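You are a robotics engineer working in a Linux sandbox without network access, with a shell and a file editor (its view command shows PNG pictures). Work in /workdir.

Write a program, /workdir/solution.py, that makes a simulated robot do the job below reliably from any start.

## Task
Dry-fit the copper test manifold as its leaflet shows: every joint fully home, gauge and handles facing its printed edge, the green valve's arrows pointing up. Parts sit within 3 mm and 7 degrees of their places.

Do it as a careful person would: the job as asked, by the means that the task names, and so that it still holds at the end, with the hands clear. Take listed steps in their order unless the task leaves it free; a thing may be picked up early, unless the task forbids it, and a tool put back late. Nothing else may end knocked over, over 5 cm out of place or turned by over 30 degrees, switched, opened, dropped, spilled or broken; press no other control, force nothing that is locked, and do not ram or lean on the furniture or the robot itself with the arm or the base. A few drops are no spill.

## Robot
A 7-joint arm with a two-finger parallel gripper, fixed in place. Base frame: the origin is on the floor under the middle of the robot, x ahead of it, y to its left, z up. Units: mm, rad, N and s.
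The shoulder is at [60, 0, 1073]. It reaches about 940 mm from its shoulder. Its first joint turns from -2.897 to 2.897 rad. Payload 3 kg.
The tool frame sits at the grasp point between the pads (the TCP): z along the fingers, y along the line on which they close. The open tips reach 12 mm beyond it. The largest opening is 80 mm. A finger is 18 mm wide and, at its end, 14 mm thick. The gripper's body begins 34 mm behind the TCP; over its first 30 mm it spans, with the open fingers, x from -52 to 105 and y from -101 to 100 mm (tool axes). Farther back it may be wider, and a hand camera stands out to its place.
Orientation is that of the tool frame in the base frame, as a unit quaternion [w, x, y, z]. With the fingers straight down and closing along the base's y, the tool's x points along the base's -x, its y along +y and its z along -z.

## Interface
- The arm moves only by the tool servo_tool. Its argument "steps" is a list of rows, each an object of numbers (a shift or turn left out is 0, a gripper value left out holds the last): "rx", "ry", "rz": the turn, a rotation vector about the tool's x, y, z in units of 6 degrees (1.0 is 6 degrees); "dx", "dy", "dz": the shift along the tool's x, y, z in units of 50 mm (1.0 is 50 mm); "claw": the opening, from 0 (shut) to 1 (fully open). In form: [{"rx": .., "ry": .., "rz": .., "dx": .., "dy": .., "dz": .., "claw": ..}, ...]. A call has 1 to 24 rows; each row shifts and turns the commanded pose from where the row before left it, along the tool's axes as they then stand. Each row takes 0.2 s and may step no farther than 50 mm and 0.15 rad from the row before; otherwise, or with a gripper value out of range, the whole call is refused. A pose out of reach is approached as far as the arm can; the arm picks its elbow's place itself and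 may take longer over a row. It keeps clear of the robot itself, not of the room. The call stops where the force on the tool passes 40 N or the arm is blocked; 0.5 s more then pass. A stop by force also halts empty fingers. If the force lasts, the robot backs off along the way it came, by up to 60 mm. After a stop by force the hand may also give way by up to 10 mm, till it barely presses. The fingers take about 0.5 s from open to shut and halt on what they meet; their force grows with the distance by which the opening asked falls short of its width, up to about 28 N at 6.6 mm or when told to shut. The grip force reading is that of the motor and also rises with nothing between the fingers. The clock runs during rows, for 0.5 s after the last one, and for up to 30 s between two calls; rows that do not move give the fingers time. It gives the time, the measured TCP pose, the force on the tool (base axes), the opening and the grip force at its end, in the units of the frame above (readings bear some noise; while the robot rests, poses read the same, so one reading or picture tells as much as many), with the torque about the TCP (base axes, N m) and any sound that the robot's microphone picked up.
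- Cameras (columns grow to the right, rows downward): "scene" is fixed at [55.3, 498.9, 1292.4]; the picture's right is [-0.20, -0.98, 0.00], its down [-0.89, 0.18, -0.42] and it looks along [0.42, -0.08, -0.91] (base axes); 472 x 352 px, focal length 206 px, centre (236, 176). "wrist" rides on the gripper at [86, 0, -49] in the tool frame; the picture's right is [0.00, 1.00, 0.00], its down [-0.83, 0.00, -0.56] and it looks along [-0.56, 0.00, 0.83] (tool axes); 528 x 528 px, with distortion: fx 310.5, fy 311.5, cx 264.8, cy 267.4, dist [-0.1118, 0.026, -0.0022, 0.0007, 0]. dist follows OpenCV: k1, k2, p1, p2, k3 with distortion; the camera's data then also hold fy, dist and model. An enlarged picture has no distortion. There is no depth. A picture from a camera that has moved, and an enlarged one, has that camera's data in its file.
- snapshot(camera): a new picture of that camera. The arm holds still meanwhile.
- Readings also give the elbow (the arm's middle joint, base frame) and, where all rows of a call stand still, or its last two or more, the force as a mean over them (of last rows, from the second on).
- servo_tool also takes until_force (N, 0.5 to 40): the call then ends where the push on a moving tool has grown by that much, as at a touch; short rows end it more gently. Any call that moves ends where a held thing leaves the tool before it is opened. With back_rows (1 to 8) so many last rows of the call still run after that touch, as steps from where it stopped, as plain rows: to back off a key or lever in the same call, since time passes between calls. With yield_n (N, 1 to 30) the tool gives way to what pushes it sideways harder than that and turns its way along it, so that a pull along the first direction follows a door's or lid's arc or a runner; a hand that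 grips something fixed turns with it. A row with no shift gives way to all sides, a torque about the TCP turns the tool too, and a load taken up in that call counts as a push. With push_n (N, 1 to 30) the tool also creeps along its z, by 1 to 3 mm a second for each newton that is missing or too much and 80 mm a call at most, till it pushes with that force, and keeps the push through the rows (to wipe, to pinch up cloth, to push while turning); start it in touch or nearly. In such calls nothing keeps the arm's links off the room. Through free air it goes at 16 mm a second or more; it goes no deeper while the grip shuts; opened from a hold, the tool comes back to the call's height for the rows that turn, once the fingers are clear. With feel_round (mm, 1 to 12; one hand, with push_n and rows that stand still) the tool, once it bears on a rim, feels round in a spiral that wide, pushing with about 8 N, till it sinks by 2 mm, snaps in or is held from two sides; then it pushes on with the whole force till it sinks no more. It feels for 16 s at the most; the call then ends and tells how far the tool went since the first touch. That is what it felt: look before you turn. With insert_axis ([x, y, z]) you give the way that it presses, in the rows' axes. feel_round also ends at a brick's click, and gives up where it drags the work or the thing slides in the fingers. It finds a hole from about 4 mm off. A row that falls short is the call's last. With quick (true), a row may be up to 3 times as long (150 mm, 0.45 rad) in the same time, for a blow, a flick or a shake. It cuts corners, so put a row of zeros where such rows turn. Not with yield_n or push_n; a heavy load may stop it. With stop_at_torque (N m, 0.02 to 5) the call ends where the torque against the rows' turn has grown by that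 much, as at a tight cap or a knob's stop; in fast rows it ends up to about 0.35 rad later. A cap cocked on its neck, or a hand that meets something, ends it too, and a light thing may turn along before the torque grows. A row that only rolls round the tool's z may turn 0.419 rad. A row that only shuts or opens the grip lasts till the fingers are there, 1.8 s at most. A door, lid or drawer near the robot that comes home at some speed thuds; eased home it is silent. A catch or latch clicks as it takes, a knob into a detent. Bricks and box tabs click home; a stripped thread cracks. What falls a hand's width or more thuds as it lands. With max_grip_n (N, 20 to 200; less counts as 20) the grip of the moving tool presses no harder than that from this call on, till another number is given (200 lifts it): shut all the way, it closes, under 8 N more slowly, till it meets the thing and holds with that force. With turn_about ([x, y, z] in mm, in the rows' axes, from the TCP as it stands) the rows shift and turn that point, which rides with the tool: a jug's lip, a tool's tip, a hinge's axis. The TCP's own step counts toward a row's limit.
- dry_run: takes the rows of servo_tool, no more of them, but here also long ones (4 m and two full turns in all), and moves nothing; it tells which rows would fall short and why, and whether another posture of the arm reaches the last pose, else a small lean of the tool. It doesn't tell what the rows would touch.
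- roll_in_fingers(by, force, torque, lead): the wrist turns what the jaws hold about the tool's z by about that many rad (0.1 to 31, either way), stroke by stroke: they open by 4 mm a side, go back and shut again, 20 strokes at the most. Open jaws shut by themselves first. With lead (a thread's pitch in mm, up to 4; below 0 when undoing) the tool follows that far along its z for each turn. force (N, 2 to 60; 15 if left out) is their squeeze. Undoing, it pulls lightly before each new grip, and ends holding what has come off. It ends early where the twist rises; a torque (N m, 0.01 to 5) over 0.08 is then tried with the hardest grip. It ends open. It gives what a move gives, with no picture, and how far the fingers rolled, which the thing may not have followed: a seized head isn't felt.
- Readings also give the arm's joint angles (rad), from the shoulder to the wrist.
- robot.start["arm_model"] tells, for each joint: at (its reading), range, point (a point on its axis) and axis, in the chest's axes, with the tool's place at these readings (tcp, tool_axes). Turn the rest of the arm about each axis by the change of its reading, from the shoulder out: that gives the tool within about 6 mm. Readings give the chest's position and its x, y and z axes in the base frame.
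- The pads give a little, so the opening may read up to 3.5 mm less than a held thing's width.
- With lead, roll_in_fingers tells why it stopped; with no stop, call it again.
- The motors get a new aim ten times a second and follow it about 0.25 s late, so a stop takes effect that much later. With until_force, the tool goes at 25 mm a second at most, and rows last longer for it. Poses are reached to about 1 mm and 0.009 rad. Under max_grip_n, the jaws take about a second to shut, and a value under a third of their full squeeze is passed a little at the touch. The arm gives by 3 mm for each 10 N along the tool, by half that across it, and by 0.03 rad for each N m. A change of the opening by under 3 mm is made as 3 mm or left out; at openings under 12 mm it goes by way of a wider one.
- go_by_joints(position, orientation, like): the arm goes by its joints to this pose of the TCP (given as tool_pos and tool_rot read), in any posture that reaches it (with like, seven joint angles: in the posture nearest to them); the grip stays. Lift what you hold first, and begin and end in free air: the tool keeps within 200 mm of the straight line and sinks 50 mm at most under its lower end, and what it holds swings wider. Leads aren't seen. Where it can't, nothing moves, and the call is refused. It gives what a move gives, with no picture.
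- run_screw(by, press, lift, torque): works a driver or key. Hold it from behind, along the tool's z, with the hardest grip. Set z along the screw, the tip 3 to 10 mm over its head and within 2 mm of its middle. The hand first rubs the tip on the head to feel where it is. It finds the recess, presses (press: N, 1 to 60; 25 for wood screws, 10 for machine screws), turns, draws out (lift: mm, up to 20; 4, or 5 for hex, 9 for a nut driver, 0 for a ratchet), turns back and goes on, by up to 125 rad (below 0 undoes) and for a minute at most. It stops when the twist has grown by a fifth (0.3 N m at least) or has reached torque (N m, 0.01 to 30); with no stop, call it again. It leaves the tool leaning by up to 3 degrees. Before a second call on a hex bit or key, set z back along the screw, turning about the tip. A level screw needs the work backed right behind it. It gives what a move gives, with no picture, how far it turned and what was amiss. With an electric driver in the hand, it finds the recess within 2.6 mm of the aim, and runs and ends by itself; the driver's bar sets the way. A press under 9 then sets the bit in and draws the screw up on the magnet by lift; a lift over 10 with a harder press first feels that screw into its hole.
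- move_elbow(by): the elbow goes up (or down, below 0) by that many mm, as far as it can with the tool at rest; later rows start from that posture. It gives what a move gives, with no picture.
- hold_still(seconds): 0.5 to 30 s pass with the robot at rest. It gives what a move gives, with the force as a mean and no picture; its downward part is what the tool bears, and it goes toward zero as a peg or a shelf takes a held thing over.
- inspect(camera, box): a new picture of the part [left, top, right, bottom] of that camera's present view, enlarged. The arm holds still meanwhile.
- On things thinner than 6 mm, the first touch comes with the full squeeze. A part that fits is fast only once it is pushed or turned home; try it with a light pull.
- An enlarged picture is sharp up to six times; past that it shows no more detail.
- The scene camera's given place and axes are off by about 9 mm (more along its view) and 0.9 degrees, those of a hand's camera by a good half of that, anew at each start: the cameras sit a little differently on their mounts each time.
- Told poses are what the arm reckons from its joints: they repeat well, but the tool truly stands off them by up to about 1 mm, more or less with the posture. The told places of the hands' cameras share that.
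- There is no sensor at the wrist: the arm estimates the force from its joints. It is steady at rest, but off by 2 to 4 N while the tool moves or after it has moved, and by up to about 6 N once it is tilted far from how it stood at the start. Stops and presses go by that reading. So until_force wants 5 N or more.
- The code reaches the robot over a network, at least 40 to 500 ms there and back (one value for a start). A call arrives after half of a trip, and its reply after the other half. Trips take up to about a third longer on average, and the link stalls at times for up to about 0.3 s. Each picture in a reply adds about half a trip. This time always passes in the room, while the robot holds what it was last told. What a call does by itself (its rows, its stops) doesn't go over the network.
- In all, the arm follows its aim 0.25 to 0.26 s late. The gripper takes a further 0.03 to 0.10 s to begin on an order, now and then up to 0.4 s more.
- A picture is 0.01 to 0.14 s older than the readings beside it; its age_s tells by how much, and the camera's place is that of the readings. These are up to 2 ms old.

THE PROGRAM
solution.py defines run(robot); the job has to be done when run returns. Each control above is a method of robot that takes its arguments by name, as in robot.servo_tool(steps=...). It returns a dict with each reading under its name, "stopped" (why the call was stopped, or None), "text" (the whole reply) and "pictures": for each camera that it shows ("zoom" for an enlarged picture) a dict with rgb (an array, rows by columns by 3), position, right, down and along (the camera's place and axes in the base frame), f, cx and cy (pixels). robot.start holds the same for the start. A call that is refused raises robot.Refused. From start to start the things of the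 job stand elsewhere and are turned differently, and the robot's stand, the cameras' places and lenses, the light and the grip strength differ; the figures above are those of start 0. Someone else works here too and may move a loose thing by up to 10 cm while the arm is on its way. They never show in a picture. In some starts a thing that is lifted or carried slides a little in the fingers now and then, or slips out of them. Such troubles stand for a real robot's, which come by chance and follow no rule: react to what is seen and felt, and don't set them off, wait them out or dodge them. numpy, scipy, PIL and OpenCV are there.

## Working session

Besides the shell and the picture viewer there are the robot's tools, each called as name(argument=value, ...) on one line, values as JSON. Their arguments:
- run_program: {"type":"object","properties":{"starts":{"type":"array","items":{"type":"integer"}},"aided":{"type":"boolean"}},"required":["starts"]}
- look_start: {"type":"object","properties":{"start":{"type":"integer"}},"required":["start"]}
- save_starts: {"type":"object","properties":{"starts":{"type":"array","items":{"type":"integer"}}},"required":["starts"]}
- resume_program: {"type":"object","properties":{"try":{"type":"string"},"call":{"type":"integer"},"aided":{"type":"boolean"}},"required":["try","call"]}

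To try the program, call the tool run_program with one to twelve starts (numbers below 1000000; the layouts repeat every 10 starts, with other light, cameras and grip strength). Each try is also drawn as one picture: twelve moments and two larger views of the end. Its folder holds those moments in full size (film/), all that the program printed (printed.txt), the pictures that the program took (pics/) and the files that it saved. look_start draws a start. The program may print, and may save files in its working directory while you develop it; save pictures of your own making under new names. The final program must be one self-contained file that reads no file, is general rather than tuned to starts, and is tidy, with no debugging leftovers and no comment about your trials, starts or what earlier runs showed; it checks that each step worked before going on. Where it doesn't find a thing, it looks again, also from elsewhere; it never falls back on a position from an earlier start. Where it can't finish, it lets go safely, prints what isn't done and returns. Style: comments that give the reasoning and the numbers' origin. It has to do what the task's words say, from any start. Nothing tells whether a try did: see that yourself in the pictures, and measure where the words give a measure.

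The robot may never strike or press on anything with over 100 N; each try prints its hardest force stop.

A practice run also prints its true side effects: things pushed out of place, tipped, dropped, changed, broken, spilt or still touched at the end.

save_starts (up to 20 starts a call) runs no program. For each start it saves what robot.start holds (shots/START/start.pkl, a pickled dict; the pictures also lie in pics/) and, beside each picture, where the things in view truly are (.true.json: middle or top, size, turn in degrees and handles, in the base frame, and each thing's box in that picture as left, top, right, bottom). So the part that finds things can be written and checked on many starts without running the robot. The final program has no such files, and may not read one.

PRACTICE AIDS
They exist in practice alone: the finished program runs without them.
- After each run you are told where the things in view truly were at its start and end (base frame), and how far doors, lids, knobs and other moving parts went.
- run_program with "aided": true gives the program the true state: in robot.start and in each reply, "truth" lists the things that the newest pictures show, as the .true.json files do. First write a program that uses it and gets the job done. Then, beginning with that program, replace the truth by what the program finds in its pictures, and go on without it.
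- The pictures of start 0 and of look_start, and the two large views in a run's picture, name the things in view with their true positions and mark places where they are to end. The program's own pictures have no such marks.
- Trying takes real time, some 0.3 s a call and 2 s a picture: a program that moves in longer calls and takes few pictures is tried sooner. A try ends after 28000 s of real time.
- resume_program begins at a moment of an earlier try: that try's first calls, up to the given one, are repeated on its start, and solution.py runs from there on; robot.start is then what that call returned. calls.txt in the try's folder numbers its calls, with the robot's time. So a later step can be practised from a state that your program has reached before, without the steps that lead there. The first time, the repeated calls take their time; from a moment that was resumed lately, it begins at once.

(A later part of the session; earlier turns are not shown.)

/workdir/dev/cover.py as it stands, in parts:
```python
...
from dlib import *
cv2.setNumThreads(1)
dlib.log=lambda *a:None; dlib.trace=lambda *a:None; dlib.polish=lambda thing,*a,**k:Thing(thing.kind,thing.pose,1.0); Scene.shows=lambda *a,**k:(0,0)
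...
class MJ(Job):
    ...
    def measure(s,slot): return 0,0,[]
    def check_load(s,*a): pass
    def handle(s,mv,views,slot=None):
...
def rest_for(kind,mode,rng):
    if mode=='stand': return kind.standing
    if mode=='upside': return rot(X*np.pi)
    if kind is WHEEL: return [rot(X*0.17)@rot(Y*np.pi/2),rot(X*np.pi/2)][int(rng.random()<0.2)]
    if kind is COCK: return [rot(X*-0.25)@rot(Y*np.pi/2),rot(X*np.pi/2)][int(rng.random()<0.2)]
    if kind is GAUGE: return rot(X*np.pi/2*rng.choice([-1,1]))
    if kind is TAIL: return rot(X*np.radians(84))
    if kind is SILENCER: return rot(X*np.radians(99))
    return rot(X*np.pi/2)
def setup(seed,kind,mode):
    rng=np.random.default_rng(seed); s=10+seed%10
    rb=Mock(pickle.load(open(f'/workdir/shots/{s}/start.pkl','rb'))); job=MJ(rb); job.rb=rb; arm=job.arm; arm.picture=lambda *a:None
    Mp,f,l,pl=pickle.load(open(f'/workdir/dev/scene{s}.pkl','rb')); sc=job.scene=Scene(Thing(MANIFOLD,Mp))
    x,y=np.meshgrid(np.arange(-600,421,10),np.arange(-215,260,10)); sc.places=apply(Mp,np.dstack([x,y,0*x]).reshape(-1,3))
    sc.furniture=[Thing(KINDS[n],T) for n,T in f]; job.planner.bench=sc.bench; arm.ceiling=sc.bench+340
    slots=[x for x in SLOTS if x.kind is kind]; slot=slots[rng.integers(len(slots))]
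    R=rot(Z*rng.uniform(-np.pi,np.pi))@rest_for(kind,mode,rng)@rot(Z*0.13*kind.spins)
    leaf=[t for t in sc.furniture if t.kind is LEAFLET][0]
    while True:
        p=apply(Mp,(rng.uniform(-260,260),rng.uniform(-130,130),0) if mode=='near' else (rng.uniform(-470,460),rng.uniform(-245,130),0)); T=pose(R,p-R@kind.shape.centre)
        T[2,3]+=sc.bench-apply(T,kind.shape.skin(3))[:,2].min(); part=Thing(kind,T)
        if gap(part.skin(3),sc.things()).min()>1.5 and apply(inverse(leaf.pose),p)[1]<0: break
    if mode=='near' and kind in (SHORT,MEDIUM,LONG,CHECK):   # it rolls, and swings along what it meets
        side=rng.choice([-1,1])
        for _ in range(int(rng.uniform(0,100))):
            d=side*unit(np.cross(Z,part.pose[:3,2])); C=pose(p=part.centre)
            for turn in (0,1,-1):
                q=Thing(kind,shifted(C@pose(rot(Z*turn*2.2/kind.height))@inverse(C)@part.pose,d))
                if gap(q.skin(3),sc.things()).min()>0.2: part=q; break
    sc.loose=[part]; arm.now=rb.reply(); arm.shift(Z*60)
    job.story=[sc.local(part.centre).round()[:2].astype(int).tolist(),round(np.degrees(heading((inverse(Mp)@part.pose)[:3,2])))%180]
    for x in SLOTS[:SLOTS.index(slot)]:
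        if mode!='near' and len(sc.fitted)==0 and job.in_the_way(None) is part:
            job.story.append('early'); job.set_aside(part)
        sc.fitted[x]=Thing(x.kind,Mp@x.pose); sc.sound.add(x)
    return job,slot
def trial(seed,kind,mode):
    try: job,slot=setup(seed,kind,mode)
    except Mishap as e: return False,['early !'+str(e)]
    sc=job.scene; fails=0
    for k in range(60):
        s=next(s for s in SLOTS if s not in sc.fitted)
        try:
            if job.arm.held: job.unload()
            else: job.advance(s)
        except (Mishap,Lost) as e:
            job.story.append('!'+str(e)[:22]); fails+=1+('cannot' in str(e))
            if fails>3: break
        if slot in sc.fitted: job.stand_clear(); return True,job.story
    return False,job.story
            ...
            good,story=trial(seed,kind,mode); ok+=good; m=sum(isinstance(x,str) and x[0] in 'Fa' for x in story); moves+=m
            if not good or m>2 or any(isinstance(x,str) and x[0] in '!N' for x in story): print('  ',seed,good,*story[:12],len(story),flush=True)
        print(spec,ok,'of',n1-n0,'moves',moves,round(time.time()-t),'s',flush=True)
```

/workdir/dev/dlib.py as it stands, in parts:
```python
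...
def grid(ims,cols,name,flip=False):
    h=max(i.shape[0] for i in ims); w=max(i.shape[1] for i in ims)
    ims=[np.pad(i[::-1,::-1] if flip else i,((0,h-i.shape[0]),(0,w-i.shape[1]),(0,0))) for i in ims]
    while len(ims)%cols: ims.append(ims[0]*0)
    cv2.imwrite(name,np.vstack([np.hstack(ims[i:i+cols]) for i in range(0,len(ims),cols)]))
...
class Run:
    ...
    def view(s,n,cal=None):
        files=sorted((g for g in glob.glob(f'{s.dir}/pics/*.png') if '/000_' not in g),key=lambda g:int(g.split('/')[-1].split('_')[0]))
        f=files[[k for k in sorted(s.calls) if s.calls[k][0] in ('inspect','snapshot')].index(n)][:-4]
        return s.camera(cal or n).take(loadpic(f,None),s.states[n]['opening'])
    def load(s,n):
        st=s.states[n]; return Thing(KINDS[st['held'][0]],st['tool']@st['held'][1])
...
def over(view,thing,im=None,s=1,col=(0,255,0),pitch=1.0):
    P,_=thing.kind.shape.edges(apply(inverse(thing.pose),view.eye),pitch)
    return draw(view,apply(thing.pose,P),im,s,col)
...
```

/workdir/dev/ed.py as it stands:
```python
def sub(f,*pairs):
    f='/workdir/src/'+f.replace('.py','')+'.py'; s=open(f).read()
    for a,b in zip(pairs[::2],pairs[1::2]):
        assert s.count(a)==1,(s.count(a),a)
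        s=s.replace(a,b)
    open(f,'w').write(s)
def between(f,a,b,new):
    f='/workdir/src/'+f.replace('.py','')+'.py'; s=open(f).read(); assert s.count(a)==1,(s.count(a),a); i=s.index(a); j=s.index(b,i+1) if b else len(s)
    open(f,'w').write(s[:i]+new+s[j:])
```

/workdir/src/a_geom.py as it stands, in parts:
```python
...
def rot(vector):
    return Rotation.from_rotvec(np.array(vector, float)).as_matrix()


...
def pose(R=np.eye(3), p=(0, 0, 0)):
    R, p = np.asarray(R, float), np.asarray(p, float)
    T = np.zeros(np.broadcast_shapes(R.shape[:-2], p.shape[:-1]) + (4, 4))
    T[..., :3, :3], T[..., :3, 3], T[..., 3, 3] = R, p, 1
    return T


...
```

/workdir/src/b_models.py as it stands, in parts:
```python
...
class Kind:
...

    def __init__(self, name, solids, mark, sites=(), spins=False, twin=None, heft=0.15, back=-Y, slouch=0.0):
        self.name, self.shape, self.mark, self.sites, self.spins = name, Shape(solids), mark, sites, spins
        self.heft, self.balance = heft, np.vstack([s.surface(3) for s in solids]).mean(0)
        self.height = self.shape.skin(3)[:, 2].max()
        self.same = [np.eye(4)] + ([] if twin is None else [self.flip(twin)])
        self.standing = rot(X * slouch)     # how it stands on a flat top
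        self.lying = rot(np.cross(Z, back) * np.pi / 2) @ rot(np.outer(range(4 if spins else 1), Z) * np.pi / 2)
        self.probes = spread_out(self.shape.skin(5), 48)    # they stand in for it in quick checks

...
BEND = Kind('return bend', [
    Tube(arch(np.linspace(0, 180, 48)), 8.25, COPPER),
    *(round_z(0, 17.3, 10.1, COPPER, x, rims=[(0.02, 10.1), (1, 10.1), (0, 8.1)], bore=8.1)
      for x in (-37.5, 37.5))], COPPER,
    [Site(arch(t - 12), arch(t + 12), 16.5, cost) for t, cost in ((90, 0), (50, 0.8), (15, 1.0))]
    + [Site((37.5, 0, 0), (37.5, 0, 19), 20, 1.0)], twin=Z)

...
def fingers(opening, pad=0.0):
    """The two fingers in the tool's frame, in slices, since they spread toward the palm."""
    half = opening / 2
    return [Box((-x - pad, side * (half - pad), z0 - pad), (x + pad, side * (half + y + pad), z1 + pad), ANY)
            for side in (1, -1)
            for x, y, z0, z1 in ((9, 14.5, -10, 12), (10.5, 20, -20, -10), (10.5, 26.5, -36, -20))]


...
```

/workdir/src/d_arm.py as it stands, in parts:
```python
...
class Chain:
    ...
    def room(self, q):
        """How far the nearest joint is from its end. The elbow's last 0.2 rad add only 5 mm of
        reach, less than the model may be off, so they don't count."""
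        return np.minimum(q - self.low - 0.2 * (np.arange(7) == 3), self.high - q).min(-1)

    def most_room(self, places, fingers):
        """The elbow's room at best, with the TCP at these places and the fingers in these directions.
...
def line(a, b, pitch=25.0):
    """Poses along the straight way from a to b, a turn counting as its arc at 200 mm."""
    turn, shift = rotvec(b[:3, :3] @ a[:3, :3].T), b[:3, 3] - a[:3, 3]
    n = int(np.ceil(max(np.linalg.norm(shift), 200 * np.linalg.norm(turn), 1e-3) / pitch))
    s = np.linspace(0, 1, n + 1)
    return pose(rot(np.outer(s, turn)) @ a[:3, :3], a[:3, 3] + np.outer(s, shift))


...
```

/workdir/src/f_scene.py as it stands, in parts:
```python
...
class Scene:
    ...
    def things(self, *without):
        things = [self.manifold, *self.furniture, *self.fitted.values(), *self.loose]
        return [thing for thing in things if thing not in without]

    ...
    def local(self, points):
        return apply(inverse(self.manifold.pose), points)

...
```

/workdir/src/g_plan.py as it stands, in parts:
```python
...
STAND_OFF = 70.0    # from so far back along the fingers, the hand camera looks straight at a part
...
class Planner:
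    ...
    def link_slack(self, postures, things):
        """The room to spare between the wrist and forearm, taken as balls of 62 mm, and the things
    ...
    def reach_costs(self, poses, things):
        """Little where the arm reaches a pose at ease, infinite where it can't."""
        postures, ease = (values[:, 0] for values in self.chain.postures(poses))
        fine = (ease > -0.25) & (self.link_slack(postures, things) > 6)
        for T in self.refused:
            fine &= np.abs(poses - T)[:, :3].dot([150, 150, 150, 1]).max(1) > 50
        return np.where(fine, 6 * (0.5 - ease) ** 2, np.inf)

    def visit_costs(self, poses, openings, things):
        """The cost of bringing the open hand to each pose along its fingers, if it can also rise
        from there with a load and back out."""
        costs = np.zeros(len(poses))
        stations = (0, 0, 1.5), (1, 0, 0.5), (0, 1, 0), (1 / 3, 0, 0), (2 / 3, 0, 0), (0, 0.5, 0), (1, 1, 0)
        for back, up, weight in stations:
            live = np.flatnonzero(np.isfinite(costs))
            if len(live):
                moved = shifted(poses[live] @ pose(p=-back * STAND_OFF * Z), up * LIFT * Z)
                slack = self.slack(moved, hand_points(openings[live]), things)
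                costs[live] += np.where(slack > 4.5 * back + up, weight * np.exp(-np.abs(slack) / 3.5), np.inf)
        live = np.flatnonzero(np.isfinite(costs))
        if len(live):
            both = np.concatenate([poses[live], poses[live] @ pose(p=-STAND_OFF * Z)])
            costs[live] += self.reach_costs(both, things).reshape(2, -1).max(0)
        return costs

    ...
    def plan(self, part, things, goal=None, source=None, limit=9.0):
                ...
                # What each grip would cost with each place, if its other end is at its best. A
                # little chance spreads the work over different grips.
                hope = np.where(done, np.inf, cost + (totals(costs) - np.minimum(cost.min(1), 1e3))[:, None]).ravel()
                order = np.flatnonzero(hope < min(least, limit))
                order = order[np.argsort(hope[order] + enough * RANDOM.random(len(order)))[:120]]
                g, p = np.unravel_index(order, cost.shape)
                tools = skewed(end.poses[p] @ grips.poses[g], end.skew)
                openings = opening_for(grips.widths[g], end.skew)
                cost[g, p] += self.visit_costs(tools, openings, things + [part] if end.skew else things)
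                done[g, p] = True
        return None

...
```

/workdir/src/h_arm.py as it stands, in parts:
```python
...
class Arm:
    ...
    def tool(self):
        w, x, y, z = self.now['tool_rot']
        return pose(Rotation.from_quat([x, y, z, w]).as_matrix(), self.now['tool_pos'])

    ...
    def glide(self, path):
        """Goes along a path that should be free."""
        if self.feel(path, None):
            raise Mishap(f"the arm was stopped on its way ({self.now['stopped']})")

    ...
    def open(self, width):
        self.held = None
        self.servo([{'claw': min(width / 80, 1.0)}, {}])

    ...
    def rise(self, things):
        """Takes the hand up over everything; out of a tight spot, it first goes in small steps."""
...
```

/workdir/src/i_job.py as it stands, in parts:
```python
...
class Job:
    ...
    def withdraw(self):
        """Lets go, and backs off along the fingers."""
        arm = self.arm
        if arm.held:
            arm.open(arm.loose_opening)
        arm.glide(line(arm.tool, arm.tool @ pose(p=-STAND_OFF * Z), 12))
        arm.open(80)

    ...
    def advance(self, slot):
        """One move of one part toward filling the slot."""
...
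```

```bash
cd /workdir; cat src/h_arm.py
```

```text
# ----------------------------------------------------------------------------- moving

class Mishap(Exception):
    """A step went otherwise than planned; the job looks afresh and tries again."""


class Dropped(Mishap):
    """The fingers are empty when they shouldn't be."""


class Arm:
    """The robot's calls, with a check of each reply."""

    def __init__(self, robot):
        self.robot, self.now = robot, robot.start
        self.chain = Chain(robot.start)
        self.planner = Planner(self.chain)
        self.lens = robot.start['pictures']['wrist']
        self.camera = Camera(inverse(self.tool) @ told_pose(self.lens))
        self.held = None    # the part between the fingers, posed in the tool's frame
        self.ceiling = self.chain.shoulder[2]       # a height at which the hand clears everything

    @property
    def tool(self):
        w, x, y, z = self.now['tool_rot']
        return pose(Rotation.from_quat([x, y, z, w]).as_matrix(), self.now['tool_pos'])

    @property
    def opening(self):
        return self.now['grip_width']

    @property
    def loose_opening(self):
        """The opening that frees what the fingers are shut on."""
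        return min(self.opening + PLAY, 80)

    @property
    def load(self):
        """The held part in the base frame."""
        return Thing(self.held.kind, self.tool @ self.held.pose)

    def call(self, control, **arguments):
        before = self.opening
        try:
            self.now = control(**arguments)
        except self.robot.Refused as refusal:
            raise Mishap(f'the robot refused a move ({refusal})') from None
        trace(self, arguments)  # dev
        if self.held and (self.opening < min(before - 7, 6) or 'left the tool' in self.now['text']):
            raise Dropped(f'the {self.held.kind.name} slipped out of the fingers')

    def servo(self, rows, **options):
        self.call(self.robot.servo_tool, steps=rows, **options)

    def feel(self, path, force):
        """Goes along a path till the push has grown by the force; True if it has."""
        rows = rows_along(path)
        for first in range(0, len(rows), 24):
            self.servo(rows[first:first + 24], **({'until_force': force} if force else {}))
            if self.now['stopped']:
                return True
            if 'out of reach' in self.now['text']:
                self.planner.refused.append(path[-1])
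                raise Mishap('the arm fell short of a pose')
        return False

    def land(self, goal, force, pitch, early):
        """Goes to a pose by touch; True if it got to within `early` of it. The force reading jumps
        by a few newtons as the arm starts, so a stop before that has to come twice to count."""
        for _ in range(2):
            self.feel(line(self.tool, goal, pitch), force)
            if np.linalg.norm((self.tool - goal)[:3, 3]) < early:
                return True
            log('  early', (self.tool - goal)[:3, 3], self.now['force'], self.now['stopped'])  # dev
        return False

    def glide(self, path):
        """Goes along a path that should be free."""
        if self.feel(path, None):
            raise Mishap(f"the arm was stopped on its way ({self.now['stopped']})")

    def shift(self, by):
        self.glide(line(self.tool, shifted(self.tool, by)))

    def settle(self, goal):
        """Takes out what is left between the tool and a pose close by."""
        self.glide(line(self.tool, goal, 12))

    def open(self, width):
        self.held = None
        self.servo([{'claw': min(width / 80, 1.0)}, {}])

    def shut(self):
        self.servo([{'claw': 0.0}, {}, {}, {}])

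    def outline(self):
        """Points on the fingers and on what they hold."""
        points = hand_points(self.opening)
        return points if self.held is None else np.vstack([points, self.held.skin(5)])

    @property
    def headroom(self):
        """The height at which the hand and its load clear everything."""
        return self.ceiling + (self.held.kind.height if self.held else 0)

    def go(self, goal, things, then=None, may_rise=True):
        """Takes the tool to a goal by the lowest clear way, in a posture from which it can go on
        to the pose `then`. Rows let the elbow drift toward the joints' ends; where that would
        cramp the arm, it goes high over everything by its joints, into a fresh posture."""
        planner, start, now = self.planner, self.tool, self.now['joint angles']
        then, points = goal if then is None else then, self.outline()
        (fresh,), (ease,) = self.chain.postures(then[None])
        cramped = []
        for legs, posture in planner.routes(now, start, goal, then, points, things, self.headroom):
            if self.chain.ease(posture) > min(ease[0] - 0.1, 0.08 if self.held else 0.22):
                return self.travel(legs)
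            cramped.append((self.chain.ease(posture), legs))
        # The way down is found backward from a good posture at its end, so it leads to that.
        up = planner.way_up(now, start, points, things, self.headroom)
        for posture in fresh[ease > -1] if up else ():
            before = self.chain.follow(posture, line(then, goal))
            if before is not None and (down := planner.way_up(before[-1], goal, points, things, self.headroom)):
                self.travel(up[0])
                self.swing(down[0][-1][-1], down[1])
                return self.travel(backward(down[0]))
        if cramped:
            return self.travel(max(cramped, key=lambda route: route[0])[1])
        if may_rise and not up:
            self.rise(things)
            return self.go(goal, things, then, may_rise=False)
        planner.refused.append(then)
        raise Mishap('no clear way was found for the hand')

    def rise(self, things):
        """Takes the hand up over everything; out of a tight spot, it first goes in small steps."""
        for _ in range(20):
            here = self.now['joint angles'], self.tool, self.outline(), things
            if up := self.planner.way_up(*here, self.headroom):
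                return self.travel(up[0])
            if (step := self.planner.wriggle(*here)) is not None:
                log('wriggle', (step - self.tool)[:3, 3])  # dev
                self.settle(step)
        raise Mishap('the hand is hemmed in')

    def swing(self, goal, posture):
        """Goes to a pose high up by the joints."""
        x, y, z, w = Rotation.from_matrix(goal[:3, :3]).as_quat().tolist()
        self.call(self.robot.go_by_joints, position=goal[:3, 3].tolist(), orientation=[w, x, y, z],
                  like=posture.tolist())

    def travel(self, legs):
        """One call for each leg, since the arm cuts the corners within a call."""
        for leg in legs:
            if np.abs(leg[-1] - self.tool)[:3].dot([100, 100, 100, 1]).max() > 1.5:
                self.glide(np.concatenate([self.tool[None], leg[1:]]))

    def picture(self, point=None, radius=None):
        """The hand camera's whole view, or the part of it within a radius of a point."""
        if point is None:
            return self.camera.take(self.robot.snapshot(camera='wrist')['pictures']['wrist'], self.opening)
        return self.picture_of(point[None], radius)

    def picture_of(self, points, margin):
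        """An enlarged picture that shows these points, with a margin (mm) round each."""
        local = apply(inverse(self.tool @ self.camera.in_tool @ self.camera.error), points)
        size, scale = len(self.lens['rgb']), self.lens['f'] / np.maximum(local[:, 2:], 40)
        centre = self.lens['cx'], self.lens['cy']
        low, high = (np.clip(centre + edge((local[:, :2] + side * margin) * scale, 0), 0, size)
                     for edge, side in ((np.min, -1), (np.max, 1)))
        half = max((high - low).max() / 2, size / 12)     # it's sharp up to six times
        middle = np.clip((low + high) / 2, half, size - half)
        box = [int(round(edge)) for edge in (*(middle - half), *(middle + half))]
        return self.camera.take(self.robot.inspect(camera='wrist', box=box)['pictures']['zoom'], self.opening)
```

```bash
cd /workdir/dev; export OMP_NUM_THREADS=1 OPENBLAS_NUM_THREADS=1; cp -r ../src bak/src_035; cat > e1.py <<'E'
from ed import *
sub('g_plan','''    def visit_costs(self, poses, openings, things):
        """The cost of bringing the open hand to each pose along its fingers, if it can also rise
        from there with a load and back out."""
''','''    def visit_costs(self, poses, openings, things, leaving=False):
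        """The cost of bringing the open hand to each pose along its fingers, if it can also rise
        from there with a load and back out. For leaving a part, half the way out does at a pinch."""
''','''            both = np.concatenate([poses[live], poses[live] @ pose(p=-STAND_OFF * Z)])
            costs[live] += self.reach_costs(both, things).reshape(2, -1).max(0)
''','''            stops = np.concatenate([poses[live] @ pose(p=-back * STAND_OFF * Z) for back in (0, 0.5, 1)])
            there, halfway, out = self.reach_costs(stops, things).reshape(3, -1)
            costs[live] += np.maximum(there, np.minimum(out, halfway + 2) if leaving else out)
''','''things + [part] if end.skew else things)
''','''things + [part] if end.skew else things, end is goal)
''')
sub('i_job','''        """Lets go, and backs off along the fingers."""
        arm = self.arm
        if arm.held:
            arm.open(arm.loose_opening)
        arm.glide(line(arm.tool, arm.tool @ pose(p=-STAND_OFF * Z), 12))
''','''        """Lets go, and backs off along the fingers; the second half only as far as the elbow has room."""
        arm = self.arm
        if arm.held:
            arm.open(arm.loose_opening)
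        path = line(arm.tool, arm.tool @ pose(p=-STAND_OFF * Z), 12)
        arm.glide(path[:max(4, np.sum(arm.chain.most_room(path[:, :3, 3], path[:, :3, 2]) > 0.15))])
''')
sub('b_models','''back=-Y, slouch=0.0):''','''back=-Y, slouch=0.0,
                 droop=0.0):''','''        self.lying = rot(np.cross(Z, back) * np.pi / 2) @ rot(np.outer(range(4 if spins else 1), Z) * np.pi / 2)
''','''        rolls = rot(np.outer(range(4 if spins else 1), Z) * np.pi / 2)
        self.lying = rot(np.cross(Z, back) * (np.pi / 2 + droop)) @ rolls
''','''20, 1.0)], twin=Z)''','''20, 1.0)], twin=Z, droop=0.05)''')
E
python e1.py; sed -i 's/^    for x in SLOTS\[:SLOTS.index(slot)\]:$/    for x in SLOTS[:SLOTS.index(slot)]:/; s/if mode!=.near. and len(sc.fitted)==0/if mode not in ("near","late") and len(sc.fitted)==0/; s/    return rot(X\*np.pi\/2)$/    return rot(X*(np.pi\/2+0.05*(kind is BEND)))/; s/for k in range(60):/for k in range(14):/' cover.py; (timeout 570 python cover.py 0 10 bend:late > /tmp/a.txt 2>&1 &  timeout 570 python cover.py 10 20 bend:late > /tmp/b.txt 2>&1; wait); cat /tmp/a.txt /tmp/b.txt
```

```text
   1 False [-444, 38] 139 !the hand cannot get at !the hand cannot get at 4
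   2 True [152, -86] 94 N[  2. -25.] aretu3.1/20/3-3 Fretu4.5/20/48-45 5
Traceback (most recent call last):
  File "/workdir/dev/cover.py", line 92, in <module>
    good,story=trial(seed,kind,mode); ok+=good; m=sum(isinstance(x,str) and x[0] in 'Fa' for x in story); moves+=m
               ~~~~~^^^^^^^^^^^^^^^^
  File "/workdir/dev/cover.py", line 81, in trial
    else: job.advance(s)
          ~~~~~~~~~~~^^^
  File "/workdir/src/i_job.py", line 645, in advance
    self.free(part)
    ~~~~~~~~~^^^^^^
  File "/workdir/src/i_job.py", line 607, in free
    self.set_aside(other)
    ~~~~~~~~~~~~~~^^^^^^^
  File "/workdir/src/i_job.py", line 594, in set_aside
    self.handle(move, views)
    ~~~~~~~~~~~^^^^^^^^^^^^^
  File "/workdir/dev/cover.py", line 30, in handle
    s.rb.width=mv.width; Job.handle(s,mv,views,slot)
                         ~~~~~~~~~~^^^^^^^^^^^^^^^^^
  File "/workdir/src/i_job.py", line 573, in handle
    self.draw_off(source)
    ~~~~~~~~~~~~~^^^^^^^^
  File "/workdir/src/i_job.py", line 381, in draw_off
    view = arm.picture_of(np.vstack([arm.load.skin(10), *(part.skin(10) for part in below)]), 12)
  File "/workdir/src/h_arm.py", line 175, in picture_of
    return self.camera.take(self.robot.inspect(camera='wrist', box=box)['pictures']['zoom'], self.opening)
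                            ^^^^^^^^^^^^^^^^^^
AttributeError: 'Mock' object has no attribute 'inspect'
Traceback (most recent call last):
  File "/workdir/dev/cover.py", line 92, in <module>
    good,story=trial(seed,kind,mode); ok+=good; m=sum(isinstance(x,str) and x[0] in 'Fa' for x in story); moves+=m
               ~~~~~^^^^^^^^^^^^^^^^
  File "/workdir/dev/cover.py", line 81, in trial
    else: job.advance(s)
          ~~~~~~~~~~~^^^
  File "/workdir/src/i_job.py", line 645, in advance
    self.free(part)
    ~~~~~~~~~^^^^^^
  File "/workdir/src/i_job.py", line 607, in free
    self.set_aside(other)
    ~~~~~~~~~~~~~~^^^^^^^
  File "/workdir/src/i_job.py", line 594, in set_aside
    self.handle(move, views)
    ~~~~~~~~~~~^^^^^^^^^^^^^
  File "/workdir/dev/cover.py", line 30, in handle
    s.rb.width=mv.width; Job.handle(s,mv,views,slot)
                         ~~~~~~~~~~^^^^^^^^^^^^^^^^^
  File "/workdir/src/i_job.py", line 573, in handle
    self.draw_off(source)
    ~~~~~~~~~~~~~^^^^^^^^
  File "/workdir/src/i_job.py", line 381, in draw_off
    view = arm.picture_of(np.vstack([arm.load.skin(10), *(part.skin(10) for part in below)]), 12)
  File "/workdir/src/h_arm.py", line 175, in picture_of
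    return self.camera.take(self.robot.inspect(camera='wrist', box=box)['pictures']['zoom'], self.opening)
                            ^^^^^^^^^^^^^^^^^^
AttributeError: 'Mock' object has no attribute 'inspect'
```

```bash
cd /workdir/dev; export OMP_NUM_THREADS=1 OPENBLAS_NUM_THREADS=1; sed -i 's/^    def check_load(s,\*a): pass/&\n    def draw_off(s,*a): pass/; s/if not good or m>2 or/if ALL or not good or m>2 or/; s/^cv2.setNumThreads(1)/&; import os; ALL=os.environ.get("ALL")/' cover.py; export ALL=1; (timeout 570 python cover.py 3 12 bend:late > /tmp/a.txt 2>&1 &  timeout 570 python cover.py 12 22 bend:late > /tmp/b.txt 2>&1; wait); cat /tmp/a.txt /tmp/b.txt
```

```text
   3 True [71, -210] 31 Fretu5.0/20/48-45 3
   4 True [-26, -84] 114 aretu2.4/20/8-8 Fretu6.3/20/48-45 4
   5 True [-204, -225] 65 aretu2.1/20/3-3 Fretu6.3/20/48-45 4
   6 True [-151, -107] 149 agaug0.1/22/11-11 ahose0.5/22/0-0 ashor0.3/16/23-23 awhee1.5/21/23-23 aball1.2/28/0-0 N[ 60. -92.] aretu1.9/20/3-3 Fball0.2/28/0-0 Fwhee1.3/21/23-23 Fshor0.4/16/22-23 16
   7 True [342, -243] 45 Fretu8.2/20/48-45 3
   8 True [-123, -205] 118 aretu1.9/20/3-3 Fretu4.5/20/48-45 4
   9 True [384, -235] 133 Fretu7.4/20/25-68 3
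   10 True [-170, -139] 119 aretu2.1/20/3-3 Fretu6.3/20/48-45 4
   11 True [-443, -190] 1 aretu1.9/20/3-3 Fretu6.5/20/48-45 4
bend:late 9 of 9 moves 26 397 s
   12 True [328, -244] 90 Fretu4.6/20/48-45 3
   13 True [446, -138] 131 Fretu7.2/20/48-45 3
   14 True [2, -159] 74 aretu2.3/20/3-3 Fretu6.3/20/48-45 4
   15 True [-428, -31] 24 aretu2.0/20/3-3 Fretu6.3/20/48-45 4
   16 True [-69, -210] 159 aretu6.1/20/25-25 Fretu6.4/20/48-45 4
   17 True [-128, -164] 124 aretu1.9/20/3-3 Fretu6.0/20/48-45 4
   18 True [-393, 119] 144 agaug0.0/22/0-0 ashor0.2/16/11-11 aball0.7/21/11-11 N[-35. -48.] N[-15. -20.] aretu4.7/20/25-25 Fball0.8/21/11-11 Fshor0.3/16/11-11 Fgaug0.0/22/0-0 Fretu5.9/20/48-45 12
Set back: the hand is hemmed in.
   19 True [-414, -129] 151 Fretu7.5/20/25-68 3
   20 True [-41, -199] 56 Fretu7.0/20/48-45 3
   21 True [159, -171] 56 aretu2.2/20/3-3 Fretu6.5/20/48-45 4
bend:late 10 of 10 moves 22 262 s
```

```bash
cd /workdir/dev; export OMP_NUM_THREADS=1 OPENBLAS_NUM_THREADS=1; cat > h6.py <<'E'
from cover import *
import cover
job,slot=setup(19,BEND,'late')
sc=job.scene
job.advance(slot); print(job.story)
arm=job.arm
def show(): print(sc.local(arm.tool[:3,3]).round(),arm.tool[:3,2].round(2),arm.now['joint angles'],arm.chain.room(np.array(arm.now['joint angles'])),job.planner.link_slack(np.array([arm.now['joint angles']]),job.things()))
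show()
for i in range(3):
    try: arm.rise(job.things()); print('up'); show(); break
    except Mishap as e: print(e); show()
print(arm.chain.low,arm.chain.high)
E
python h6.py
```

```text
[[-414, -129], 151, 'Fretu7.5/20/25-68']
[  0.  38. 198.] [-0.92 -0.   -0.38] [ 0.15  1.07 -0.    0.88  0.19  2.36 -2.95] 0.18038057224676357 [14.31]
the hand is hemmed in
[ -1.  15. 224.] [-0.94  0.2  -0.27] [ 0.02  0.95  0.1   1.1   0.35  2.33 -3.23] 0.400711798107598 [7.47]
the hand is hemmed in
[ -1.  15. 224.] [-0.94  0.2  -0.27] [ 0.02  0.95  0.1   1.1   0.35  2.33 -3.23] 0.400711798107598 [7.47]
the hand is hemmed in
[ -1.  15. 224.] [-0.94  0.2  -0.27] [ 0.02  0.95  0.1   1.1   0.35  2.33 -3.23] 0.400711798107598 [7.47]
[-2.86 -1.73 -2.86  0.5  -2.86 -0.58 -3.65] [2.86 1.73 2.86 3.04 2.86 3.12 2.08]
```

```bash
cd /workdir; grep -h "move True" runs/0{2,3}*/log.txt | grep -v "lean ([0-9]* [0-3]\?[0-9])" | wc -l;  grep "move True" runs/0{2,3}*/log.txt | grep -v "lean ([0-9]* [0-3]\?[0-9])" | cut -c1-120; n=$(grep -n "would not go home" runs/035_start113/log.txt | head -1 | cut -d: -f1); sed -n "$((n-32)),$((n+32))p" runs/035_start113/log.txt | cut -c1-200
```

```text
32
runs/021_start60/log.txt:[485 685s] move True 4.00 24.00 0 [15. -0. 15.] lean (30 68)
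runs/021_start60/log.txt:[491 698s] move True 3.88 24.00 0 [19. -0. 17.] lean (28 68)
runs/021_start61/log.txt:[270 475s] move True 3.53 46.50 0 [20. -9. 25.] lean (45 45)
runs/021_start61/log.txt:[382 611s] move True 4.38 16.00 0 [37. -0. 16.] lean (12 79)
runs/021_start61/log.txt:[407 647s] move True 3.56 16.00 0 [28. -0. 40.] lean (45 45)
runs/021_start61/log.txt:[487 731s] move True 3.93 16.00 0 [28. -0. 40.] lean (45 45)
runs/021_start62/log.txt:[202 389s] move True 5.22 16.00 0 [62. -0. 32.] lean (23 68)
runs/021_start62/log.txt:[228 434s] move True 3.84 16.00 0 [31. -0. 43.] lean (45 45)
runs/021_start62/log.txt:[486 735s] move True 3.27 22.00 0 [13. -0. 24.] lean (43 45)
runs/021_start62/log.txt:[591 836s] move True 5.90 24.00 0 [-19.  -0.   8.] lean (8 90)
runs/021_start63/log.txt:[439 680s] move True 5.27 11.00 0 [-43.  -0.  24.] lean (17 68)
runs/021_start68/log.txt:[454 688s] move True 3.86 16.00 0 [28. -0. 40.] lean (44 45)
runs/021_start68/log.txt:[476 727s] move True 3.85 16.00 0 [28. -0. 40.] lean (45 45)
runs/024_start65/log.txt:[463 746s] move True 4.12 16.00 0 [28. -0. 40.] lean (45 45)
runs/024_start67/log.txt:[401 707s] move True 3.55 16.00 0 [28. -0. 40.] lean (45 45)
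runs/025_start67/log.txt:[752 1439s] move True 3.48 22.00 0 [13. -0. 24.] lean (44 45)
runs/028_start73/log.txt:[431 592s] move True 4.91 16.00 0 [-44.  -0.   8.] lean (0 90)
runs/028_start73/log.txt:[462 618s] move True 5.07 11.00 0 [36. -0. 34.] lean (30 56)
runs/028_start78/log.txt:[439 641s] move True 3.82 16.00 0 [28. -0. 40.] lean (45 45)
runs/028_start80/log.txt:[468 643s] move True 5.73 24.00 0 [-19.  -0.   8.] lean (8 90)
runs/028_start80/log.txt:[485 654s] move True 5.20 24.00 0 [-19.  -0.   8.] lean (7 90)
runs/028_start81/log.txt:[256 469s] move True 3.62 46.50 0 [20. -9. 25.] lean (45 45)
runs/028_start81/log.txt:[434 647s] move True 6.83 16.00 0 [-41.  -0.  17.] lean (11 79)
runs/033_start94/log.txt:[4 483s] move True 2.75 50.00 0 [30. 21. 42.] lean (45 49)
runs/034_start101/log.txt:[263 455s] move True 3.65 46.50 0 [20. -9. 25.] lean (45 45)
runs/034_start101/log.txt:[457 664s] move True 6.98 16.00 0 [-41.  -0.  17.] lean (11 79)
runs/034_start103/log.txt:[455 619s] move True 5.36 11.00 0 [-43.  -0.  24.] lean (18 68)
runs/034_start105/log.txt:[454 632s] move True 4.00 16.00 0 [28. -0. 40.] lean (45 45)
runs/035_start110/log.txt:[473 698s] move True 4.73 24.00 0 [-17.  -0.  12.] lean (19 79)
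runs/035_start113/log.txt:[434 676s] move True 4.96 11.00 0 [-43.  -0.  24.] lean (16 68)
runs/035_start115/log.txt:[464 638s] move True 4.09 16.00 0 [28. -0. 40.] lean (45 45)
runs/035_start118/log.txt:[459 676s] move True 3.78 16.00 0 [28. -0. 40.] lean (45 45)
[429 667s]    options (273.93 255.78) (0.78 0.80)
[429 667s] verify the short riser over socket 5 [ 1.57 -0.33 -0.08] [-1.12 -1.69] 0.00 0.78 0.84 T:[-0.7  0.4 -0.4] yaw - tilt 1/2 T:[-1.7 -0.6 -0.5] yaw - tilt 1/0
[429 667s] ===== the hose tail over socket 2 975.30
[434 674s] examine hose tail [-403. -182.   11.] ((hose tail [-403. -181.   11.] 0.73 (((hose  463 0.79) (hose  309 0.49)) 2.00 0.84) T:[-0.8 -0.8 -1.5] yaw - tilt 84/83))
[434 676s] move True 4.96 11.00 0 [-43.  -0.  24.] lean (16 68)
[436 678s] pick [-0.29 -0.05 -0.7 ] 0.69 0.65 1.00 0.82 T:[-0.5 -0.7 -0.8] yaw - tilt 84/84
[440 681s] grip 10.00 11.00 [ 0.06 -0.27  0.19]
[447 690s] load [-0.03 -0.08  0.46] [-0.01 -0.09 -0.02] 0.93 0.93
[447 690s]     T:[-0.2  0.7 -0.7] yaw - tilt 0/0
[447 690s] joint [0.12 0.99] 0.93 [-75.44  -1.88]
[449 692s] load [0.01 0.04 0.23] [-0.01  6.95 -0.03] 0.91 0.95
[449 692s]     T:[-2.5  2.4 -1. ] yaw - tilt 0/7
[449 692s] joint [0.48 1.17] 0.79 [-75.67  -1.52]
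[451 694s] load [-0.08 -0.05  0.05] [-0.04  0.14 -0.08] 0.94 0.94
[451 694s]     T:[-1.8  3.1 -1.5] yaw - tilt 7/0
[451 694s] joint [0.01 1.37] 0.38 [-75.87  -1.98]
[454 697s] touch 18.84 (1.70 3.20 3.10)
[455 711s] round 11.04 [ 4.98 -5.17] stopped in row 2: it sank and bears again, or is held from two sides; the commanded pose is now the measured one
[456 713s] push 9.47 (-0.10 1.10 2.30) [ 6.41 -5.42]
[458 717s] load [-2.43 -0.03  2.3 ] [-0.05  0.18 -0.09] 0.79 0.96
[458 717s]     T:[-3.1  3.2  4.9] yaw - tilt 7/1
[458 718s] joint [-0.4  0.4] 0.45 [-74.91  -2.4 ]
[460 720s] load [-0.11 -0.03  0.08] [-0.05  0.16 -0.08] 0.96 0.96
[460 720s]     T:[-2.6  2.9  4.2] yaw - tilt 8/0
[460 720s] joint [0.   0.22] 0.28 [-74.69  -2.  ]
[463 723s] touch 24.66 (1.30 2.90 1.60)
[464 729s] round 14.54 [2.43 0.43] stopped in row 2: it sank and bears again, or is held from two sides; the commanded pose is now the measured one
[466 731s] load [-0.11  0.01  0.05] [-0.04  0.16 -0.07] 0.96 0.96
[466 731s]     T:[-2.3  3.3  4.2] yaw - tilt 8/1
[466 731s] joint [-0.05  0.86] 0.27 [-75.36  -2.04]
[469 734s] touch 21.63 (1.50 1.90 1.30)
[470 750s] round 17.79 [-3.02  4.  ] None
[471 752s] MISHAP the hose tail over socket 2 would not go home 
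[471 752s] ===== the wheel valve over socket 2 1088.90
[477 762s] load [-2.41 -0.09  2.39] [-0.03  0.2  -0.05] 0.77 1.00
[477 762s]     T:[-2.5 -7.9  8.4] yaw - tilt 17/0
[479 765s] put [ 0.25  0.36 -8.04]
[482 767s] ===== the wheel valve over socket 2 1115.00
[489 775s]    options (-118.00 102.76) (0.26 0.34)
[489 775s] verify the wheel valve over socket 2 [ 1.44 -2.29  3.31] [-5.55 -1.67] -17.02 0.34 0.54 T:[-2.7  1.2  2.6] yaw 4.0 tilt 18/6 T:[-4.8  9.4  4.5] yaw -13.0 tilt 18/0
[498 786s] gone hose tail [ 109.45 -149.82   16.99] 4.00 0.30
[498 790s] search_near ((wheel valve [-85. -30. 132.] 0.55) (hose tail [ 123. -156.   25.] 0.68))
[498 790s] MISHAP the wheel valve over socket 2 is not in its joint 
[498 790s] ===== the wheel valve over socket 2 1153.50
[502 798s] examine wheel valve [-85. -30. 132.] ((wheel valve [-85. -30. 132.] 0.68 (((wheel 1282 0.77)) 2.00 0.62) T:[ 1.2 -0.3 -0.6] yaw 0.5 tilt 18/18))
[502 798s] move True 0.88 21.00 0 [-0. -0. 59.] lean (18 0)
[504 801s] pick [0.01 0.14 0.08] 0.78 0.83 1.00 0.66 T:[ 1.2 -0.4 -0.7] yaw 0.5 tilt 18/18
[508 805s] grip 21.00 21.00 [-0.08 -0.22 -0.12]
[513 811s] load [ 0.26 -0.28  0.8 ] [-0.36 -1.01  0.1 ] 0.89 0.89
[513 811s]     T:[ 0.2  0.3 -0.4] yaw 0.1 tilt 2/1
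[513 811s] joint [-0.23  0.43] 0.26 [-74.76  -0.15]
[515 814s] load [ 0.06 -0.12  0.03] [-0.09 -0.2  -0.21] 0.88 0.88
[515 814s]     T:[ 0.8  0.1 -0.1] yaw 0.1 tilt 1/0
[515 814s] joint [0.56 0.28] 0.22 [-74.61   0.65]
[518 818s] touch 26.02 (-1.00 1.70 3.60)
[519 834s] round -4.07 [-0.64 -3.43] stopped in row 2: it sank and bears again, or is held from two sides; the commanded pose is now the measured one
[523 838s] ===== the wheel valve over socket 2 1223.30
[527 842s]    options (308.60 1068.33) (0.42 0.75)
[527 842s] verify the wheel valve over socket 2 [ 0.66 -0.55  0.18] [-0.3  -2.26] 1.22 0.75 0.65 T:[ 0.9 -0.6 -0.8] yaw -0.2 tilt 2/2 T:[-0.8 -1.6 -1.5] yaw 1.0 tilt 2/0
[527 842s] ===== the hose tail over socket 2 1230.20
[531 847s] examine hose tail [ 123. -156.   25.] ((hose tail [ 123. -156.   25.] 0.90 (((hose  386 0.88) (hose  211 0.19)) 2.00 0.85) T:[ 0.1 -0.8 -0.6] yaw - tilt 0/1))
[531 847s] move True 0.67 22.00 0 [-6. -0. 29.] lean (11 11)
[534 852s] pick [ 0.07 -0.11  0.12] 0.87 0.81 1.00 0.81 T:[ 0.  -0.7 -0.7] yaw - tilt 0/0
[538 855s] grip 19.50 22.00 [0.26 0.01 0.61]
[542 861s] load [-1.32  0.13  0.15] [-0.02 -0.31 -0.  ] 0.94 0.94
```

```bash
cd /workdir; sed -n '/^def in_hand/,/^def [a-z]/p' src/*.py; cat dev/g9.py; cat dev/hooks.py | sed -n 1,80p
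```

```text
def in_hand(held, view, known):
    """How a part really sits in the hand (a pose in the tool's frame). The pads hold it square to
    themselves, but it may have slid between them, or swivelled. One picture tells little of
    depth, and a false swivel can make up for small errors of the model, or hide the faint edges.
    So a changed pose has to be clearly better, by edges that were a whole millimetre off, and
    edges that it hides count as missed."""
    kind, tool, down = held.kind, view.tool, -view.tool[2, :3] * (X + Z)
    options, outline = [], outline_in(view, kind, [], 1.5)
    expected = max(len(outline(tool @ held.pose)[0]), 1)

    def consider(start, handicap):
        found = polish(Thing(kind, start), [view], [], [1.2, 0.6, 1.5, 0.015, 0.025, 0.03], (2, 1, 0.5), tool, within=1)
        options.append((found.merit * min(len(outline(found.pose)[0]) / expected, 1) - handicap, found))

    # The grip itself may be off by a millimetre or two, which shows only across the line of sight.
    for miss in (0, 1.5, -1.5, 3.5, -3.5):
        consider(tool @ pose(p=miss * view.camera.in_tool[:3, 1]) @ held.pose, 0.007 * miss ** 2)
    for slide, swivel in [*product((-4, 3, 6, 10, 15), [0]), *product((0, 4, 9), (0.12, -0.12, 0.3, -0.3))]:
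        consider(tool @ pose(rot(Y * swivel), slide * down) @ held.pose, 0.03 + 0.004 * abs(slide) + 0.2 * abs(swivel))
    if max(option[0] for option in options) < 0.75:
        # It may have swung far round; its colours tell roughly where to.
        sheet = Evidence(view.around(tool[:3, 3], 2 * kind.shape.reach + 15, 1.5), known)
        swivels, slides = RANDOM.uniform(-1.7, 1.7, (6000, 1)), RANDOM.normal(0, 5, (6000, 3))
        guesses = tool @ pose(rot(Y * swivels), slides * (X + Z) + 2 * Z) @ pose(p=-2 * Z) @ held.pose
        for guess in guesses[np.argsort(-sheet.score(kind, guesses, 1.3))[:20]]:
            consider(guess, 0.1)
    _, best = max(options, key=lambda option: option[0])
    change = inverse(tool) @ best.pose @ inverse(held.pose)  # dev
    log('load', change[:3, 3], np.degrees(rotvec(change[:3, :3])), options[0][1].merit, best.merit)  # dev
    return Thing(kind, inverse(tool) @ best.pose, best.merit)


def on_joint(part, views, known):
__name__='x'
exec(open('g5.py').read())
cv2.setNumThreads(1)
def log(*a): pass
R={}; errs=[]; merits=[]
for d in D[int(sys.argv[1])::2]:
    if d['run'] not in R: R={d['run']:Run(d['run'])}
    r=R[d['run']]; n=d['n']; k=KINDS[d['kind']]; v=r.view(n); t=d['truth']
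    h=in_hand(Thing(k,d['held']),v,r.scene(n).things()); th=Thing(k,v.tool@h.pose); tilt=np.degrees(angle_between(th.pose[:3,2],Z))
    if t is None: continue
    dc=np.linalg.norm(th.centre-t['centre']); dt=min(abs(tilt-t['tilt']),abs(180-tilt-t['tilt'])); e=np.hypot(dc,dt*0.4); errs.append(e); merits.append(h.merit)
    if e>2.3 or h.merit<0.62: print(d['run'],n,d['kind'],round(dc,1),round(dt),round(float(h.merit),2),'best',round(d['best'],1),flush=True)
print(np.percentile(errs,[50,90,99]),np.percentile(merits,[1,10,50]))


# ---- development hooks
import pickle as _pk, time as _tm, sys as _sy
cv2.setNumThreads(1)
np.set_printoptions(suppress=True, precision=2, linewidth=200)
_LOG = open('log.txt', 'w'); _T0 = _tm.time(); _EV = []; _JOB = []; _TR = [None]; _N = [0]
def _f(x):
    if isinstance(x, (float, np.floating)): return f'{x:.2f}'
    if isinstance(x, (list, tuple)): return '(' + ' '.join(_f(y) for y in x) + ')'
    return str(x)
def log(*a):
    s = ' '.join(_f(x) for x in a); _LOG.write(f'[{_N[0]} {_tm.time()-_T0:.0f}s] ' + s + '\n'); _LOG.flush()
_NAMES = {'short copper riser':'short riser','medium copper riser':'medium riser','long copper riser':'long riser','blue ball cock':'ball cock','air silencer':'silencer','manifold gauge':'gauge'}
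def tr(thing):
    T = _TR[0]
    if not T: return ''
    T = T['things'] if isinstance(T, dict) else T
    c = [t for t in T if _NAMES.get(t['name'], t['name']) == thing.kind.name]
    if not c: return 'T:none'
    t = min(c, key=lambda t: np.linalg.norm(thing.centre - t['centre']))
    d = np.array(t['centre']) - thing.centre
    return 'T:%s yaw %s tilt %d/%d' % (d.round(1), '-' if thing.kind.spins else round(float(np.degrees(wrap(np.radians(t['yaw']) - heading(thing.pose[:3, 0])))), 1), t['tilt'], round(np.degrees(angle_between(thing.pose[:3, 2], Z))))
def trace(arm, args):
    r = arm.now
    if r['stopped'] and 'until_force' not in args and 'push_n' not in args or 'heard' in r['text'] or 'short' in r['text']:
        log('  reply', r['stopped'], r['text'].split(']]')[-1][-200:].strip())
def _state(job):
    sc, arm = job.scene, job.arm
    d = dict(error=arm.camera.error, cast=arm.camera.cast, in_tool=arm.camera.in_tool, opening=arm.opening, tool=arm.tool, q=arm.now['joint angles'],
             held=arm.held and (arm.held.kind.name, arm.held.pose.copy()), refused=list(arm.planner.refused))
    if sc: d.update(manifold=sc.manifold.pose, furniture=[(t.kind.name, t.pose) for t in sc.furniture], loose=[(t.kind.name, t.pose, t.merit) for t in sc.loose],
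                    fitted=[(SLOTS.index(s), t.pose) for s, t in sc.fitted.items()])
    return d
class _Spy:
    def __init__(s, robot): s._r = robot; s.start = robot.start; s.Refused = robot.Refused
    def __getattr__(s, name):
        f = getattr(s._r, name)
        def g(**k):
            _N[0] += 1
            if _JOB:
                with open('states.pkl', 'ab') as h: _pk.dump((_N[0], name, k if name != 'servo_tool' else {a: b for a, b in k.items() if a != 'steps'}, _state(_JOB[0])), h)
            r = f(**k)
            if 'truth' in r and name in ('inspect', 'snapshot'):
                _TR[0] = r['truth']
                with open('truth.pkl', 'ab') as h: _pk.dump((_N[0], r['truth']), h)
            return r
        return g
_init = Job.__init__
def _new(self, robot): _init(self, _Spy(robot)); _JOB.append(self); _pk.dump({k: v for k, v in robot.start.items() if k != 'pictures'}, open('start.pkl', 'wb'))
Job.__init__ = _new
def report(job):
    sc = job.scene; np.save('places.npy', sc.places)
    log('furniture', [(t.kind.name, sc.local(t.pose[:3, 3])[:2].round(), round(t.merit, 2)) for t in sc.furniture], len(sc.places))
    for t in sc.loose: log('  ', t.kind.name, sc.local(t.centre).round(), round(np.degrees(angle_between(t.pose[:3, 2], Z))), t.merit)
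def finish(job):
    print('fitted', len(job.scene.fitted) if job.scene else None, 'calls', _N[0], 'real', round(_tm.time() - _T0), 'cpu', round(_tm.process_time()))
```

```bash
cd /workdir/dev; export OMP_NUM_THREADS=1 OPENBLAS_NUM_THREADS=1; cat g5.py; sed -n '/^def polish/,/^def [a-z]/p' ../src/*.py;  cat > h7.py <<'E'
from dlib import *
r=Run('035_start113'); ims=[]
for n in (447,449,451,458):
    v=r.view(n); a=r.load(n); b=r.load(n+1)
    im=over(v,a,None,1,(0,0,255),2); im=over(v,b,im,1,(0,255,0),2); ims.append(im)
grid(ims,2,'/workdir/view/a.png')
E
python h7.py
```

```text
exec(open('dlib.py').read())
D=pickle.load(open('inhand0.pkl','rb'))+pickle.load(open('inhand1.pkl','rb'))
print(len(D))
for d in D:
    k=KINDS[d['kind']]; t=d['truth']
    for o in d['opts']:
        th=Thing(k,o['pose']); tilt=np.degrees(angle_between(o['pose'][:3,2],Z))
        if t is None:   # unaided run: the pose as grasped was right
            ref=d['opts'][0]['pose']; o['dc']=np.linalg.norm(th.centre-Thing(k,ref).centre); o['dt']=np.degrees(angle_between(o['pose'][:3,2],ref[:3,2]))
        else:
            o['dc']=np.linalg.norm(th.centre-t['centre']); o['dt']=min(abs(tilt-t['tilt']),abs(180-tilt-t['tilt']))
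        o['err']=np.hypot(o['dc'],o['dt']*0.4)
    d['best']=min(o['err'] for o in d['opts'])
def evaluate(rule,show=False):
    ex=[]
    for d in D:
        s=rule(d['opts']); o=d['opts'][int(np.argmax(s))]; e=o['err']-d['best']; ex.append(e)
        if show and e>1.5 and o['err']>2.2:
            b=min(d['opts'],key=lambda o:o['err']); f=lambda o:(o['slide'],o['swivel'],round(o['merit'],2),o['total'],round(o['length']),round(o['area']),round(o['score']),round(o['dc'],1),round(o['dt']))
            print(d['run'],d['n'],d['kind'],f(o),'best',f(b),'zero',f(d['opts'][0]))
    ex=np.array(ex); return (ex>1.5).sum(),(ex>3).sum(),ex.mean().round(3)
def A(o,k): return np.array([x[k] for x in o],float)
def old(o): return A(o,'merit')-0.03*((A(o,'slide')>0)|(A(o,'swivel')!=0))-0.004*A(o,'slide')-0.2*abs(A(o,'swivel'))
if __name__=='__main__':
    print('unfit',[(d['run'],d['n'],d['kind'],round(d['best'],1)) for d in D if d['best']>2.5])
    print('old',evaluate(old,True))
def polish(thing, views, known, prior, spreads, about=None, close_to=None, within=0.5):
    """Lays the thing's edges on those in the views. `prior` holds how far it may shift along the
    axes of the frame `about` (else the base's, at its centre) and turn about them. Gives the new
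    thing; its merit is the share of its edges that were met. With `close_to`, only the edges round
    that point are used."""
    kind = thing.kind
    centre, reach = (thing.centre, kind.shape.reach) if close_to is None else (close_to, 30)
    about = pose(p=centre) if about is None else about
    inner = inverse(about) @ thing.pose

    def moved(x):
        return about @ motion(x) @ inner

    sights = []
    for view in views:
        view = view.around(centre, reach + 8, min(view.scale(centre), 4.0))
        outline = outline_in(view, kind, known, max(1.5, reach / 50))
        sights.append(Sight(view, lambda x, outline=outline: outline(moved(x)),
                            lambda x, into=inverse(view.pose): into @ moved(x)))
    x, met = align(sights, np.zeros(6), prior, spreads, within)
    # Nothing shows how a round part is turned about its axis, so that is left as it was.
    twist = rotvec((inverse(thing.pose) @ moved(x))[:3, :3])[2] * kind.spins
    return Thing(kind, moved(x) @ pose(rot(-Z * twist)), met)


def volume(sheets, colours, frame, low, high, pitch):
```

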